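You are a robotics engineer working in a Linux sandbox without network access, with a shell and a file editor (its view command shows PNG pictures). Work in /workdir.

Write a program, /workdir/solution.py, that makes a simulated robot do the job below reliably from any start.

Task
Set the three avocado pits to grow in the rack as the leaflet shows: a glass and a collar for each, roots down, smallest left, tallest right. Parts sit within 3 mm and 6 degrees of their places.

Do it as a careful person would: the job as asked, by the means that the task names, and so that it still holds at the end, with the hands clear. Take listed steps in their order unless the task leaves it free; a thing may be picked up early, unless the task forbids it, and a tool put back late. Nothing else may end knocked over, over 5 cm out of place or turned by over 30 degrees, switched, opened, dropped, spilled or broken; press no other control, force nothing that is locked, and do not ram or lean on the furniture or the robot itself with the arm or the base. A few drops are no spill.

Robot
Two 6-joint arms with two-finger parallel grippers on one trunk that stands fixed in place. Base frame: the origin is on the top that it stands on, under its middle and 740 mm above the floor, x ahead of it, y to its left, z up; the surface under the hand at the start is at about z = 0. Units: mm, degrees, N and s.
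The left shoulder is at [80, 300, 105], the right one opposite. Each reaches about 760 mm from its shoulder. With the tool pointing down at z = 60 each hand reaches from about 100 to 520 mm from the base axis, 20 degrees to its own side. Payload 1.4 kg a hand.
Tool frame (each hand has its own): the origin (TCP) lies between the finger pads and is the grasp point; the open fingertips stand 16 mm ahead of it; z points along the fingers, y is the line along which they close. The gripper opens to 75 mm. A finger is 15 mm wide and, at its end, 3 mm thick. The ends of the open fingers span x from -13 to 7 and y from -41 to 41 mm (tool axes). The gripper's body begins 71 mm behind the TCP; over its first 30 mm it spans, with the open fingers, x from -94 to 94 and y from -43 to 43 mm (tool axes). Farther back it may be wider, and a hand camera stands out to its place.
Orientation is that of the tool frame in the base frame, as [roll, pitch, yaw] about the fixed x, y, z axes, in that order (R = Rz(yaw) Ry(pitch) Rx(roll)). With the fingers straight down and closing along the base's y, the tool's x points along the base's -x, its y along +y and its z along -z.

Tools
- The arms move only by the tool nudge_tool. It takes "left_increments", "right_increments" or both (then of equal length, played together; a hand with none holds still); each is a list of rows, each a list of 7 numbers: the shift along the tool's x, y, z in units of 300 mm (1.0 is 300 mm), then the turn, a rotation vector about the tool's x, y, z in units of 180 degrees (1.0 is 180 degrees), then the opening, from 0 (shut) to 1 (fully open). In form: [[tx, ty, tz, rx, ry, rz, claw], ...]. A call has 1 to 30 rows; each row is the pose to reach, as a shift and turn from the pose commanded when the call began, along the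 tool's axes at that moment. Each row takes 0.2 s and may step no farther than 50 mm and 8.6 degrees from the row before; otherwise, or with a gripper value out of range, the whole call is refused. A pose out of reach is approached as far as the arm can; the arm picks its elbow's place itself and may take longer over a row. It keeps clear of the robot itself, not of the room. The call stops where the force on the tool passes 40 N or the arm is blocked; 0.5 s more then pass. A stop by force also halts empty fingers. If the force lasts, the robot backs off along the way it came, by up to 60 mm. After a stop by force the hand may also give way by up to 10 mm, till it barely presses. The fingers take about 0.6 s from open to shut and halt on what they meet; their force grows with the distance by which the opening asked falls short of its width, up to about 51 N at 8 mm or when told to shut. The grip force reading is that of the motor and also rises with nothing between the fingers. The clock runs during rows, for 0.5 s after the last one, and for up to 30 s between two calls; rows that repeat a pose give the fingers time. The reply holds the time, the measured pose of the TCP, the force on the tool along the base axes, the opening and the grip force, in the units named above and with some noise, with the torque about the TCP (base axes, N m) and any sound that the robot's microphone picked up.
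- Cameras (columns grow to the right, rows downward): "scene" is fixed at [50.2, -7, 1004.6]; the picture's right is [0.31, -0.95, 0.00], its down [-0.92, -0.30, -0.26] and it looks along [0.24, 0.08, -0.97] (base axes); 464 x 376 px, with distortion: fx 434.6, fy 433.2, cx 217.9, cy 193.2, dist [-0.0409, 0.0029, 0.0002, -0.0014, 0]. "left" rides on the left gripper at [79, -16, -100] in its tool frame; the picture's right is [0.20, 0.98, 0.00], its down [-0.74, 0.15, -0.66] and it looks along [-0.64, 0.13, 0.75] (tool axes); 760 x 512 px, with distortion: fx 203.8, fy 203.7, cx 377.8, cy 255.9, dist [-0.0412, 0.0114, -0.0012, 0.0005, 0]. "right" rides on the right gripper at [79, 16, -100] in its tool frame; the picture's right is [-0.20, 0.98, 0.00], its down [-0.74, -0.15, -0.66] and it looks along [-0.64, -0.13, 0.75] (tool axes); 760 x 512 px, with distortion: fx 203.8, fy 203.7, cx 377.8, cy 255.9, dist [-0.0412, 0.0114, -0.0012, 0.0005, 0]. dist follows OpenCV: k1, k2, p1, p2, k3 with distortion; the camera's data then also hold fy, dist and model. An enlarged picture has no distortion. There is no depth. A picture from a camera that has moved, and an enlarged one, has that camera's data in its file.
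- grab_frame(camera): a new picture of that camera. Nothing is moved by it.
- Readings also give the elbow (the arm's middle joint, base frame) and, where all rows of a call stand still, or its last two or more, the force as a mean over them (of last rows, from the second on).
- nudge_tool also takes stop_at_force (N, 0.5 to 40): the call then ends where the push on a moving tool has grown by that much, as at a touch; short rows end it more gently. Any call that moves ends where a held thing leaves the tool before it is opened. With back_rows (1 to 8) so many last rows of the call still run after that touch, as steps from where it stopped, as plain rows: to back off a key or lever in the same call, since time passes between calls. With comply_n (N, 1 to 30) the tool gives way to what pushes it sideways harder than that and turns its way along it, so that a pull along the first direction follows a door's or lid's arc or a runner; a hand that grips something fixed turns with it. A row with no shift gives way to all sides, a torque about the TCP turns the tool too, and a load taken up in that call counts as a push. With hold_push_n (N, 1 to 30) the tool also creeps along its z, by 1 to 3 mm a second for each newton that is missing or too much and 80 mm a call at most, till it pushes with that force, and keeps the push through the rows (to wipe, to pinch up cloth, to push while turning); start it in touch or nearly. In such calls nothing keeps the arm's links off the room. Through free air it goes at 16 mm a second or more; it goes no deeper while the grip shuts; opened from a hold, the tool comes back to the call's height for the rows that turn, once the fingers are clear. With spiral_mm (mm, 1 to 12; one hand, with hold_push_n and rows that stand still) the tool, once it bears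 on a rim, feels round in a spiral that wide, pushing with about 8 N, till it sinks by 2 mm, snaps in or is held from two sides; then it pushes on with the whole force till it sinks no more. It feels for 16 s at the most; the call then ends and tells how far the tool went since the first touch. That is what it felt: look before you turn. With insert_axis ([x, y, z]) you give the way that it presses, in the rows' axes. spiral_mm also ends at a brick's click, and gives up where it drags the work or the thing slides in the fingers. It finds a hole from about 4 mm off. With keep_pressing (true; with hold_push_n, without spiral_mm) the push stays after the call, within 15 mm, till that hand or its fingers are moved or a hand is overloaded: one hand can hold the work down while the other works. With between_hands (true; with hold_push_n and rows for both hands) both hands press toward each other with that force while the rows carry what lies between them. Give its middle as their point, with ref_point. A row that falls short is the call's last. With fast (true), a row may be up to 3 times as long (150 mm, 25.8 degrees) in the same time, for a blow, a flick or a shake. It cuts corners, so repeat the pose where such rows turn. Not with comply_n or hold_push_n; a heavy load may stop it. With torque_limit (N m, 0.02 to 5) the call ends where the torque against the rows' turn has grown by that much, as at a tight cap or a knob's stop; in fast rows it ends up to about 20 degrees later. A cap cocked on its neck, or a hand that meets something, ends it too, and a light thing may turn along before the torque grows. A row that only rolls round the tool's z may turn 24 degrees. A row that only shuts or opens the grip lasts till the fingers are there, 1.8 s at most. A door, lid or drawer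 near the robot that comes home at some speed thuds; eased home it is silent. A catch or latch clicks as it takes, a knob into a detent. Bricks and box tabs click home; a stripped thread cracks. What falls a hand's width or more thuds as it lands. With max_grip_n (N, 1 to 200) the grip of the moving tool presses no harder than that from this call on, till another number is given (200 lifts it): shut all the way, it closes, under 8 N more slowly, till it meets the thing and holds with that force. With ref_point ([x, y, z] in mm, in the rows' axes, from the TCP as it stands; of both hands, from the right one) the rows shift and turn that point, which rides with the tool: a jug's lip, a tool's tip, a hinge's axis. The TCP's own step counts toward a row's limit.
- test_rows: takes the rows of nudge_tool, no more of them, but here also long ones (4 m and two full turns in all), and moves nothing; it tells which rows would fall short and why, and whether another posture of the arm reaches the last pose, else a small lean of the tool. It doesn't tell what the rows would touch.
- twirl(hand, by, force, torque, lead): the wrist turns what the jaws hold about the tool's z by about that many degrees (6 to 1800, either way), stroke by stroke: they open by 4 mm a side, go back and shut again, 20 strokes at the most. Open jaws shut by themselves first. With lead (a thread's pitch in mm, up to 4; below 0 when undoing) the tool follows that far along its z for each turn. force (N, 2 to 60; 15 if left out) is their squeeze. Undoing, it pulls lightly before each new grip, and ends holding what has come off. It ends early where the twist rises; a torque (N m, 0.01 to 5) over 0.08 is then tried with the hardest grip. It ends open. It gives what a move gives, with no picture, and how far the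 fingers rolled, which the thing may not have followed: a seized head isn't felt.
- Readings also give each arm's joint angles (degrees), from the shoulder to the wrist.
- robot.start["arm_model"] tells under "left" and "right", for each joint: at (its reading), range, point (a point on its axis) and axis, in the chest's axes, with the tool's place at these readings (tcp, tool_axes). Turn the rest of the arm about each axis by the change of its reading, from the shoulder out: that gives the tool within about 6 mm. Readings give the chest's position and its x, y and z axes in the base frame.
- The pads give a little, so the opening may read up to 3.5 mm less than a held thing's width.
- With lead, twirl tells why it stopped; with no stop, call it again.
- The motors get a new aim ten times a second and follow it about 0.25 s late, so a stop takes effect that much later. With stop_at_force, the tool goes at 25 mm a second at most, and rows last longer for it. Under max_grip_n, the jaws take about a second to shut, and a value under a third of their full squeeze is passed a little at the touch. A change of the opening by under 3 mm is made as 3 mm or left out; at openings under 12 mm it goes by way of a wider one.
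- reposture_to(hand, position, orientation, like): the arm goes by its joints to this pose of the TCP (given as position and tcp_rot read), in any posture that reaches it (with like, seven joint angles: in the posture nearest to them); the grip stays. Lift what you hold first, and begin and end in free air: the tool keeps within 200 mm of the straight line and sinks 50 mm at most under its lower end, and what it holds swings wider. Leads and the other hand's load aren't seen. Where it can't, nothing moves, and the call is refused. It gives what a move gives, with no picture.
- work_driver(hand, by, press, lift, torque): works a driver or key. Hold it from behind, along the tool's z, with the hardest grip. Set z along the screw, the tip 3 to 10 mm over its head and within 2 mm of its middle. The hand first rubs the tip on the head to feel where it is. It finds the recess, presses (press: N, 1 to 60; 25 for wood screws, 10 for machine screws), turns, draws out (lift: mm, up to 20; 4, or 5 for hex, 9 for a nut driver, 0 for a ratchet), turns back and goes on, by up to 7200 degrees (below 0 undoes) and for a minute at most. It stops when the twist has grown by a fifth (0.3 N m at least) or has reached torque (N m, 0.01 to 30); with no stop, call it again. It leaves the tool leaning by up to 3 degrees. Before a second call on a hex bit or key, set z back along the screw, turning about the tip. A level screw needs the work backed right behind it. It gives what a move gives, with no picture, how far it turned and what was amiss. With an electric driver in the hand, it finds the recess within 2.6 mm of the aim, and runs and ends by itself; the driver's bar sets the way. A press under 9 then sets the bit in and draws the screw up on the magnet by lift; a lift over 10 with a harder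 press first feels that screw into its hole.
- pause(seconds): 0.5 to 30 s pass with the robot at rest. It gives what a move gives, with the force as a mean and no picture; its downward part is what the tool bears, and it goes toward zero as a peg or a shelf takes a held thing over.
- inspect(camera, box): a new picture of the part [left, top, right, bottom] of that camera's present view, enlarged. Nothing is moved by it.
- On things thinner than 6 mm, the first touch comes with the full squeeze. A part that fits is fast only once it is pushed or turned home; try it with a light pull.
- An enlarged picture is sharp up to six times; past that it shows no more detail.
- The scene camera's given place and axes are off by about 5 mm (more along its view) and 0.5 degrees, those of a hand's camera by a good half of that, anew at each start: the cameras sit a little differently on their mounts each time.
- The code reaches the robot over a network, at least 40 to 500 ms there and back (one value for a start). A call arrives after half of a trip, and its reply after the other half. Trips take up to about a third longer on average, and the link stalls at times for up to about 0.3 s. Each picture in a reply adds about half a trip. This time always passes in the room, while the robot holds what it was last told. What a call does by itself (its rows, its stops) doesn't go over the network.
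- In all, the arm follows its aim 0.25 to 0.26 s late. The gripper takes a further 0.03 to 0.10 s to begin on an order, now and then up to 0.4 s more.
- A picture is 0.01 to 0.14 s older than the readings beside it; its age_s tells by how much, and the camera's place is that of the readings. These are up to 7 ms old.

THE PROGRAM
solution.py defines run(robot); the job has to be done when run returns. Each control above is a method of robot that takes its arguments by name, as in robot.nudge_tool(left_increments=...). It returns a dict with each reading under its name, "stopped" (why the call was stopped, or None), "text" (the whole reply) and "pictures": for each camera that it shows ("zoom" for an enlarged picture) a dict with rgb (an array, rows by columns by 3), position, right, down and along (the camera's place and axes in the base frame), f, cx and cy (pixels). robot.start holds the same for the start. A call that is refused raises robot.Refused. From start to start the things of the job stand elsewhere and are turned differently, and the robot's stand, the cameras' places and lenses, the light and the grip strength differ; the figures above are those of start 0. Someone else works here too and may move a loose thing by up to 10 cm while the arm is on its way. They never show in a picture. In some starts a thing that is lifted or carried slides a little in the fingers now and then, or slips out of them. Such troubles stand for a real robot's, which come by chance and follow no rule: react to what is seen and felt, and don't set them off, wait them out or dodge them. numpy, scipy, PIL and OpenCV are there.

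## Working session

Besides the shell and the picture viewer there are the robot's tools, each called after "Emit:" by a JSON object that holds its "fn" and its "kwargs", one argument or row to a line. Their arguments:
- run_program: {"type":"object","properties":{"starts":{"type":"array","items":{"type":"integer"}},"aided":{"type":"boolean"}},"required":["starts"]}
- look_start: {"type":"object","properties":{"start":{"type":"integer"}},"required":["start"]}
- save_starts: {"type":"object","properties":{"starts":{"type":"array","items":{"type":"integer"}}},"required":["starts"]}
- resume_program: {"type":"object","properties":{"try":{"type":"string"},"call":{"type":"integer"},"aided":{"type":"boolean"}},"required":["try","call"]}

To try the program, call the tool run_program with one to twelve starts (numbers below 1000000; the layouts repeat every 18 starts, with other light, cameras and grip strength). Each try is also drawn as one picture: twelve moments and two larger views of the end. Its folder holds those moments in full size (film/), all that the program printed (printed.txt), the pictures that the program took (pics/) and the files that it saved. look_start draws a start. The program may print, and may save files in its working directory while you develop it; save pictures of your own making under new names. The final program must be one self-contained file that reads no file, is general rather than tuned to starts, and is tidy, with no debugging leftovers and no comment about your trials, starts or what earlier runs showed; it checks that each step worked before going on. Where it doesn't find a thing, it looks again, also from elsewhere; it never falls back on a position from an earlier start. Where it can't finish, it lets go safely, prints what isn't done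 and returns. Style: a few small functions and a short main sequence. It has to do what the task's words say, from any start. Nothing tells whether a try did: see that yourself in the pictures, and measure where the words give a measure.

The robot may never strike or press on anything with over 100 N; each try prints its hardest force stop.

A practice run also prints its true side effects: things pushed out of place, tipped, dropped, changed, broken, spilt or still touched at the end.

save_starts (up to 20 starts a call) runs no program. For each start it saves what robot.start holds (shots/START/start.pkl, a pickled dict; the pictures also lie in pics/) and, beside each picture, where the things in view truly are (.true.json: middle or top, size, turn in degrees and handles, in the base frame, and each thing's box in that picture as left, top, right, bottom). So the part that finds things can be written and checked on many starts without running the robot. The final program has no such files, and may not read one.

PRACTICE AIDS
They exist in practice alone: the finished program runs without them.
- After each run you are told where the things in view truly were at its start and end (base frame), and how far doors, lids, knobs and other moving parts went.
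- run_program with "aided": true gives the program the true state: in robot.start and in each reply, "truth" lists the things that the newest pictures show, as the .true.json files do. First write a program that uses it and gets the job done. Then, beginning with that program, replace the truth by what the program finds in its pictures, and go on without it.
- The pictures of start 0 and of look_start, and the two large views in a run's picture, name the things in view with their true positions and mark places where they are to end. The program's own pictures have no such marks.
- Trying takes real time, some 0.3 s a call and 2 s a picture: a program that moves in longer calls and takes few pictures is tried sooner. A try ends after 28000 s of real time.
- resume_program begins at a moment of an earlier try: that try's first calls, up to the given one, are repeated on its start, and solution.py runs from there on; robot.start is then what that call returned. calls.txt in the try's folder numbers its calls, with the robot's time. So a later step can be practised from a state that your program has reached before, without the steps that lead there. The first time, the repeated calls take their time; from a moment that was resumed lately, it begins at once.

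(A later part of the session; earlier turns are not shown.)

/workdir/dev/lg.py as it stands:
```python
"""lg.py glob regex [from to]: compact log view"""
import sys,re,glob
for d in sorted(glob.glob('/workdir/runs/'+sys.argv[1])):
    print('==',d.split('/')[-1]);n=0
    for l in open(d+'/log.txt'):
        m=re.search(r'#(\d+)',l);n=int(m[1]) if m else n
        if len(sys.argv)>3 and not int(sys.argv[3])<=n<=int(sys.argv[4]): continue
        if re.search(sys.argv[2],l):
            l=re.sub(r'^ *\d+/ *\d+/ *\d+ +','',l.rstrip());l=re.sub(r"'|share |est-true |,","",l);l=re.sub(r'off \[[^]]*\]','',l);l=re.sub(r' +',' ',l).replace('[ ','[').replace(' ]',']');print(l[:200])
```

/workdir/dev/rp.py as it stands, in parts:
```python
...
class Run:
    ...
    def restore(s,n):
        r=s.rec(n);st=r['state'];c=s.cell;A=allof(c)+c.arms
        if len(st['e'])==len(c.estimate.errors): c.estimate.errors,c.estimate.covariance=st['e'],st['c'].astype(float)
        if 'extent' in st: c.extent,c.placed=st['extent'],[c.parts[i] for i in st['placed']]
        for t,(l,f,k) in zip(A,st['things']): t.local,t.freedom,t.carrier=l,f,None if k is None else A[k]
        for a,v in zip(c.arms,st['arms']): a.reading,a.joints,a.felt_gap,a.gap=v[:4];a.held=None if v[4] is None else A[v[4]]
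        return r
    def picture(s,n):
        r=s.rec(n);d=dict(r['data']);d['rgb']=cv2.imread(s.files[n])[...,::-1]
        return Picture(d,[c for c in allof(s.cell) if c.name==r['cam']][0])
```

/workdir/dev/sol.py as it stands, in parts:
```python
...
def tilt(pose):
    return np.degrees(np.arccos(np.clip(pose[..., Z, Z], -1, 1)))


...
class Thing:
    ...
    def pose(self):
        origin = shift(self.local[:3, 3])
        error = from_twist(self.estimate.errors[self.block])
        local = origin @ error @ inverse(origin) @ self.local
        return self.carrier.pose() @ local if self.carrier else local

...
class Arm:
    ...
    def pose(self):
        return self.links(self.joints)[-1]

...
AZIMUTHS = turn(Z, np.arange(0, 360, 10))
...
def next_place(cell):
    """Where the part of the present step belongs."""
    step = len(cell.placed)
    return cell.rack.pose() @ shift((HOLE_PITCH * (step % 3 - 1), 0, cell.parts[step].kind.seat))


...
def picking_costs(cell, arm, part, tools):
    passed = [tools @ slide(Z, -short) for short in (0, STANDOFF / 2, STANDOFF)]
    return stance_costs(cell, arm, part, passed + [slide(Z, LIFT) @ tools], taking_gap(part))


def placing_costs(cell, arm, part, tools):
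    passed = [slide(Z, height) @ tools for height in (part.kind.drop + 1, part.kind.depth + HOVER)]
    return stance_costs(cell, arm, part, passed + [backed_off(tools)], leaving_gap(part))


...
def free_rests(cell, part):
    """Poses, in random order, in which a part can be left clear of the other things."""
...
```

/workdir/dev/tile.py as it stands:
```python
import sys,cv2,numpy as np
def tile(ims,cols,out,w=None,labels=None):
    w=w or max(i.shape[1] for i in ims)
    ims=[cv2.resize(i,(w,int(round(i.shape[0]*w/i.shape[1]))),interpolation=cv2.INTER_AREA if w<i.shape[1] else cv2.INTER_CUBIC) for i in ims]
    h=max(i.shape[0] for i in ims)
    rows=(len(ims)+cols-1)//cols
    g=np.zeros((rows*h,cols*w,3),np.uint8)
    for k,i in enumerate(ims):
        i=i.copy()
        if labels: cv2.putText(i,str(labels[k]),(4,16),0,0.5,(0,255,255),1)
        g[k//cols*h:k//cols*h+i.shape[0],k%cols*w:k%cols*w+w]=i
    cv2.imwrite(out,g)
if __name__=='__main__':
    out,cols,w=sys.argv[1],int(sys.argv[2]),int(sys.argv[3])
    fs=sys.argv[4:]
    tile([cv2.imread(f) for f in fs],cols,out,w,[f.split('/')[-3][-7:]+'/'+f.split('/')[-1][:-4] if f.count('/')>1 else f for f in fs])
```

View /workdir/view/a.png

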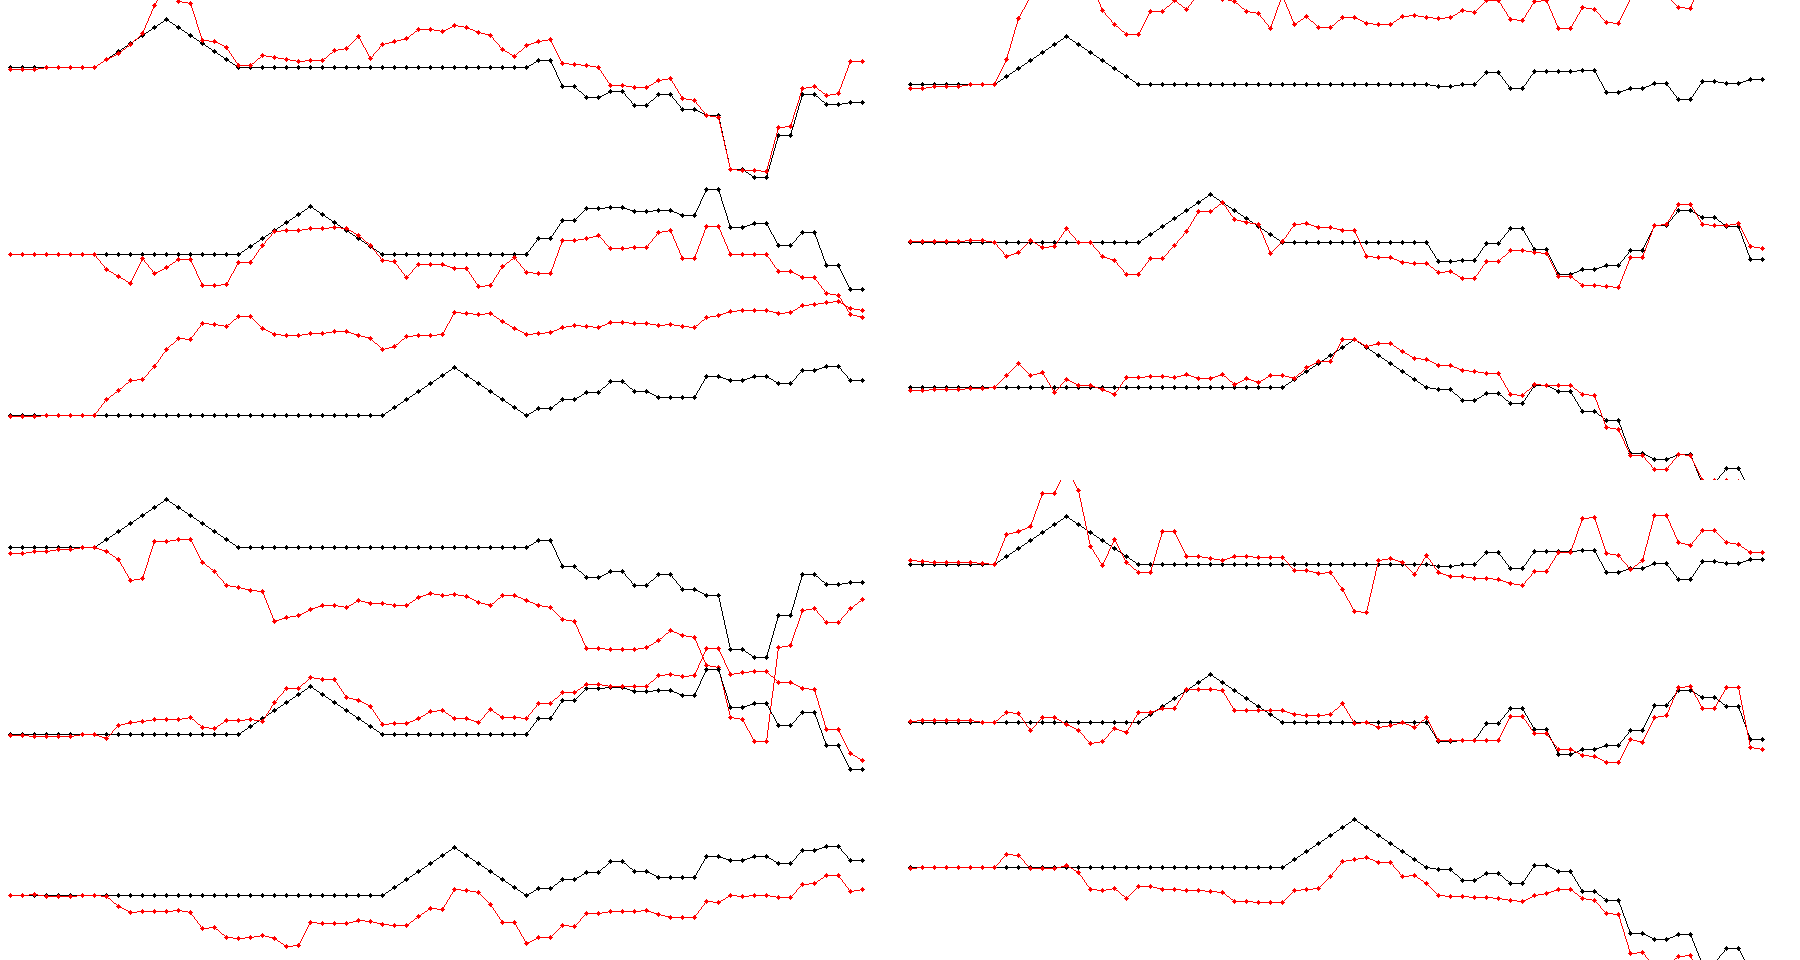

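```bash
cd /workdir && rm -f view/a.png; python3 dev/tile.py view/a.png 3 620 runs/012_start3/ov/{287,288,295}* runs/012_start1/ov/{347,348}* runs/012_start17/ov/077*; python3 dev/lg.py '012*t3' '^(?!.*rack)' 320 336 | cut -c1-120; python3 dev/lg.py '012*t1' '^(?!.*rack)' 370 390 | cut -c1-120
```

```text
== 012_start3
#320 s split pit6 [0.99] n 41 [2.5 1.4 0.5] tilt 8.5/9
SETBACK #320 the split pit doesnt sit in its place
CHECK #320 split pit [-0.6 -0.6 0.1] [2.5 1.4 0.5] tilt 8.5/9
#321 l travel 17 at [318.3 299.2 478.3] err [1.5 0.7 0.6] F [0. -0.7 1.5] gap 68.2
#322 r travel 14 at [315.6 -300.5 474.7] err [1.1 0.2 -1.1] F [-0.4 -0.8 -1.3] gap 50.5
PICK left split pit lean 75 [351.6 -71.1 133.]
#323 l travel 19 at [340.5 0. 142.6] err [1. 0.5 -1.9] F [0.2 0.5 1.4] gap 58.2
#324 l split pit6 [0.85] n 53 [2.5 1.3 0.5] tilt 8.6/9
#325 l glide 4 at [342.5 -29.6 137.3] err [-2.1 0. -2.3] F [-0.5 0.6 -0.5] gap 58.2
#326 l glide 2 at [345.4 -29.7 140.4] err [0.8 -0.1 0.7] F [0. 0.8 -0.4] gap 58.2
#327 l split pit6 [0.83] n 57 [2.8 1.6 0.5] tilt 8.8/9
#328 l glide 3 at [347.9 -57.9 135.9] err [-2. -0.5 0.8] F [-0.2 -0.3 0.7] gap 58.2
#329 l glide 2 at [349.4 -57.8 135.1] err [-0.3 -0.2 -0.1] F [0.4 -0.1 0.1] gap 58.2
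#330 l glide 2 at [351.6 -62.7 135.3] err [0.9 0.7 1.1] F [-0.6 1.1 0.4] gap 58.2
#331 l glide 2 at [350.5 -63.1 134.7] err [-0.2 0.4 0.5] F [0.3 0.4 1.] gap 58.2
#332 l pick 5 at [352.3 -64.3 138.5] err [1.8 -1.2 3.8] F [0.9 0.2 1.1] gap 41.5 {max_grip_n: 15}
SETBACK #332 the split pit isnt in the fingers
#333 l empty_hand 5 at [351. -63.9 136.4] err [-1.3 0.4 -2.1] F [0.5 0.3 -0.2] gap 75.0
#334 l travel 21 at [319.8 295.3 475.1] err [3. -3.6 -3.4] F [0.2 -1.5 1.4] gap 75.0
#335 l travel 18 at [313.3 197.6 241.3] err [-1.2 2.8 2.] F [-0.1 -1. -0.8] gap 75.0
#336 r travel 11 at [272.2 -304.3 221.2] err [-0. -0.4 1.] F [0.3 0.6 1.1] gap 50.5
== 012_start1
#370 s budding pit7 [0.94] n 101 [4. -5.7 -0.2] tilt 7.8/8
SETBACK #370 the budding pit doesnt sit in its place
CHECK #370 budding pit [0.9 0.5 -0.4] [4. -5.7 -0.2] tilt 7.8/8
#371 l travel 18 at [316.4 292.1 476.4] err [-4. -1. 4.4] F [0. 0.7 0.] gap 49.7
#372 r travel 12 at [312.8 -302.5 483.6] err [-0.2 1. -2.2] F [0.3 -0.9 1.4] gap 50.4
PICK left budding pit lean 67 [269.2 -178.7 132.3]
#373 l travel 21 at [285.3 -114.3 164.3] err [0.8 3.7 -4.7] F [-0.4 -0.2 1.1] gap 57.7
#374 l budding pit7 [1.00] n 78 [4. -5.7 -0.2] tilt 7.8/8
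#375 l glide 4 at [277.9 -143.1 155.] err [-0.3 0.2 1.2] F [0. 1.4 -1.] gap 57.7
#376 l budding pit7 [1.00] n 77 [4. -5.7 -0.2] tilt 7.8/8
#377 l glide 3 at [270.9 -167.1 139.] err [-1.1 0.4 -0.2] F [-0.6 1.1 -0.7] gap 57.7
#378 l glide 2 at [272. -173.7 136.1] err [1.2 -1.2 -0.1] F [-1.6 1.5 -1.] gap 57.7
#379 l glide 2 at [271. -173.4 136.1] err [0.2 -0.9 -0.] F [1.6 -1.4 0.2] gap 57.7
#380 l pick 5 at [270.6 -173.2 135.9] err [-0.4 0.2 -0.2] F [-1. 0. 0.1] gap 51.4 {max_grip_n: 15}
SETBACK #380 the budding pit isnt in the fingers
#381 l empty_hand 5 at [271.5 -173.4 136.2] err [0.9 -0.2 0.3] F [-0.7 0.9 0.5] gap 74.9
#382 l travel 24 at [319.3 295.7 473.4] err [-1.1 2.6 1.5] F [-0.3 -0.3 -2.1] gap 74.9
#383 l travel 26 at [227.8 -2.6 207.5] err [-1.1 -3.9 0.9] F [0.6 -0.4 0.6] gap 74.9
#384 r travel 19 at [234. -284.5 165.7] err [1.1 -2.2 3.1] F [0.4 0.3 0.9] gap 50.4
```

View /workdir/view/a.png

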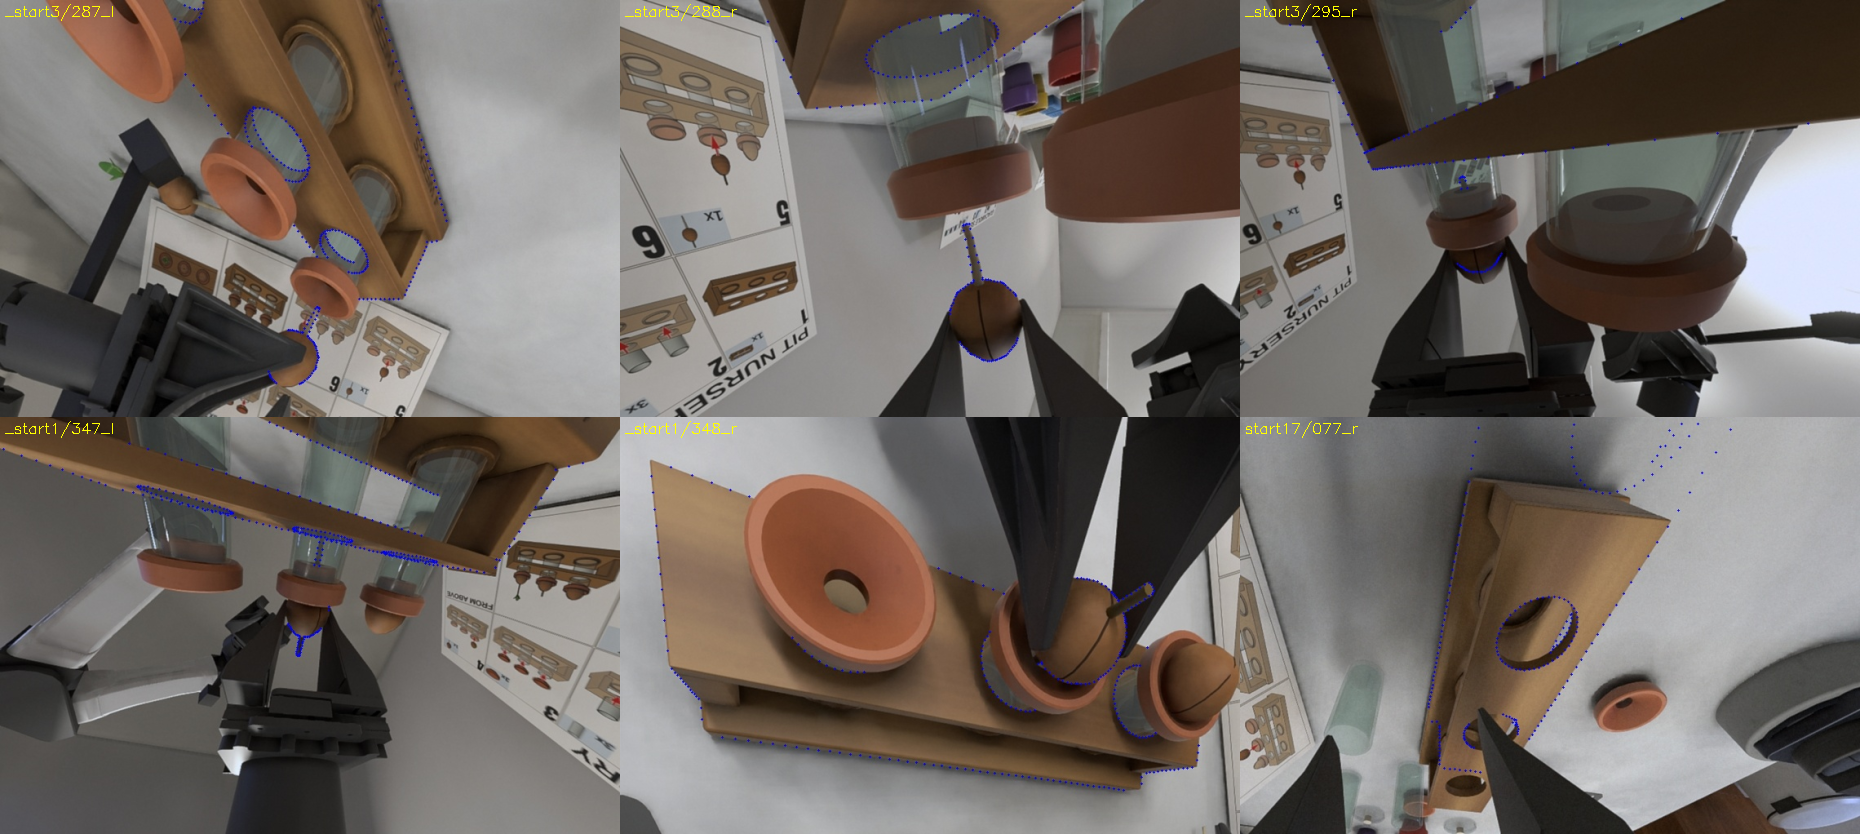

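```bash
cd /workdir/dev && python3 lg.py '012*' 'END'; python3 - <<'E'
from rp import *
np.set_printoptions(precision=0,suppress=True,linewidth=220)
R=Run('012_start5');f=sorted(glob.glob(R.d+'/st/*setback.pkl'))[-1];R.restore(os.path.basename(f)[:-4]);c=R.cell
p=[p for p in c.parts[:3] if p not in c.placed][0];print(p.pose()[:3,3],tilt(p.pose()),c.leaflet.pose()[:2,3],c.leaflet.pose()[:2,0]*100,[q.known for q in c.parts])
for arm in c.arms:
    g=AZIMUTHS[:,None]@p.kind.grips
    print(picking_costs(c,arm,p,p.pose()@g).min(0),placing_costs(c,arm,p,next_place(c)@g).min(0))
print([r[:2,3] for r in islice(free_rests(c,p),10)])
E
python3 lg.py '012*t5' 'IDENT'
```

```text
== 012_start1
END [(tall 0) (pit c 0) (tall 0) (pit c 0) (tall 0) (pit c 0) (split 1) (buddi 9)]
== 012_start17
END []
== 012_start3
END [(tall 0) (pit c 0) (tall 0) (pit c 0) (tall 0) (pit c 0) (split 9)]
== 012_start5
END [(tall 0) (tall 0)]
[551. 180.  20.] 89.9605377095898 [ 500. -192.] [   3. -100.] [True, True, True, True, True, True, True, True, True]
[inf inf inf inf inf inf inf inf inf] [inf inf inf inf inf 10.  9.  9.  9.]
[inf inf inf inf inf inf inf inf inf] [ 8.  8. 10. inf inf 11. inf inf inf]
[array([ 302., -120.]), array([326., -84.]), array([230., -90.]), array([482., 138.]), array([290., -54.]), array([344.,  36.]), array([380.,  48.]), array([ 296., -102.]), array([440.,  48.]), array([ 296., -108.])]
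== 012_start5
IDENT #6 rack [308. -240.] 1 ok
IDENT #22 split pit [434. -450.] 24 ok
IDENT #23 split pit [296. -384.] 24 ok
IDENT #24 split pit [206. -396.] 24 ok
IDENT #25 collar [218. -6.] 1 ok
IDENT #26 collar [308. 132.] 1 ok
IDENT #27 collar [206. 138.] 1 ok
IDENT #28 glass [308. -48.] 1 ok
IDENT #29 glass [482. 162.] 7 rejected 0.58
IDENT #30 glass [548. 180.] 3 ok
IDENT #31 glass [398. 48.] 1 ok
```

```bash
cd /workdir/dev && rm -f ../view/a.png; python3 - <<'E'
from rp import *
R=Run('012_start5');ims=[]
for n in (16,18,20,29,30):
    R.restore(n);p=R.picture(n);ims.append(np.clip(p.rgb,0,255).astype(np.uint8)[...,::-1].copy())
ims.append(cv2.imread(glob.glob(R.d+'/ov/030*')[0]))
tile(ims,3,'/workdir/view/a.png',w=600,labels=['']*6)
E
```

```text
(no output)
```

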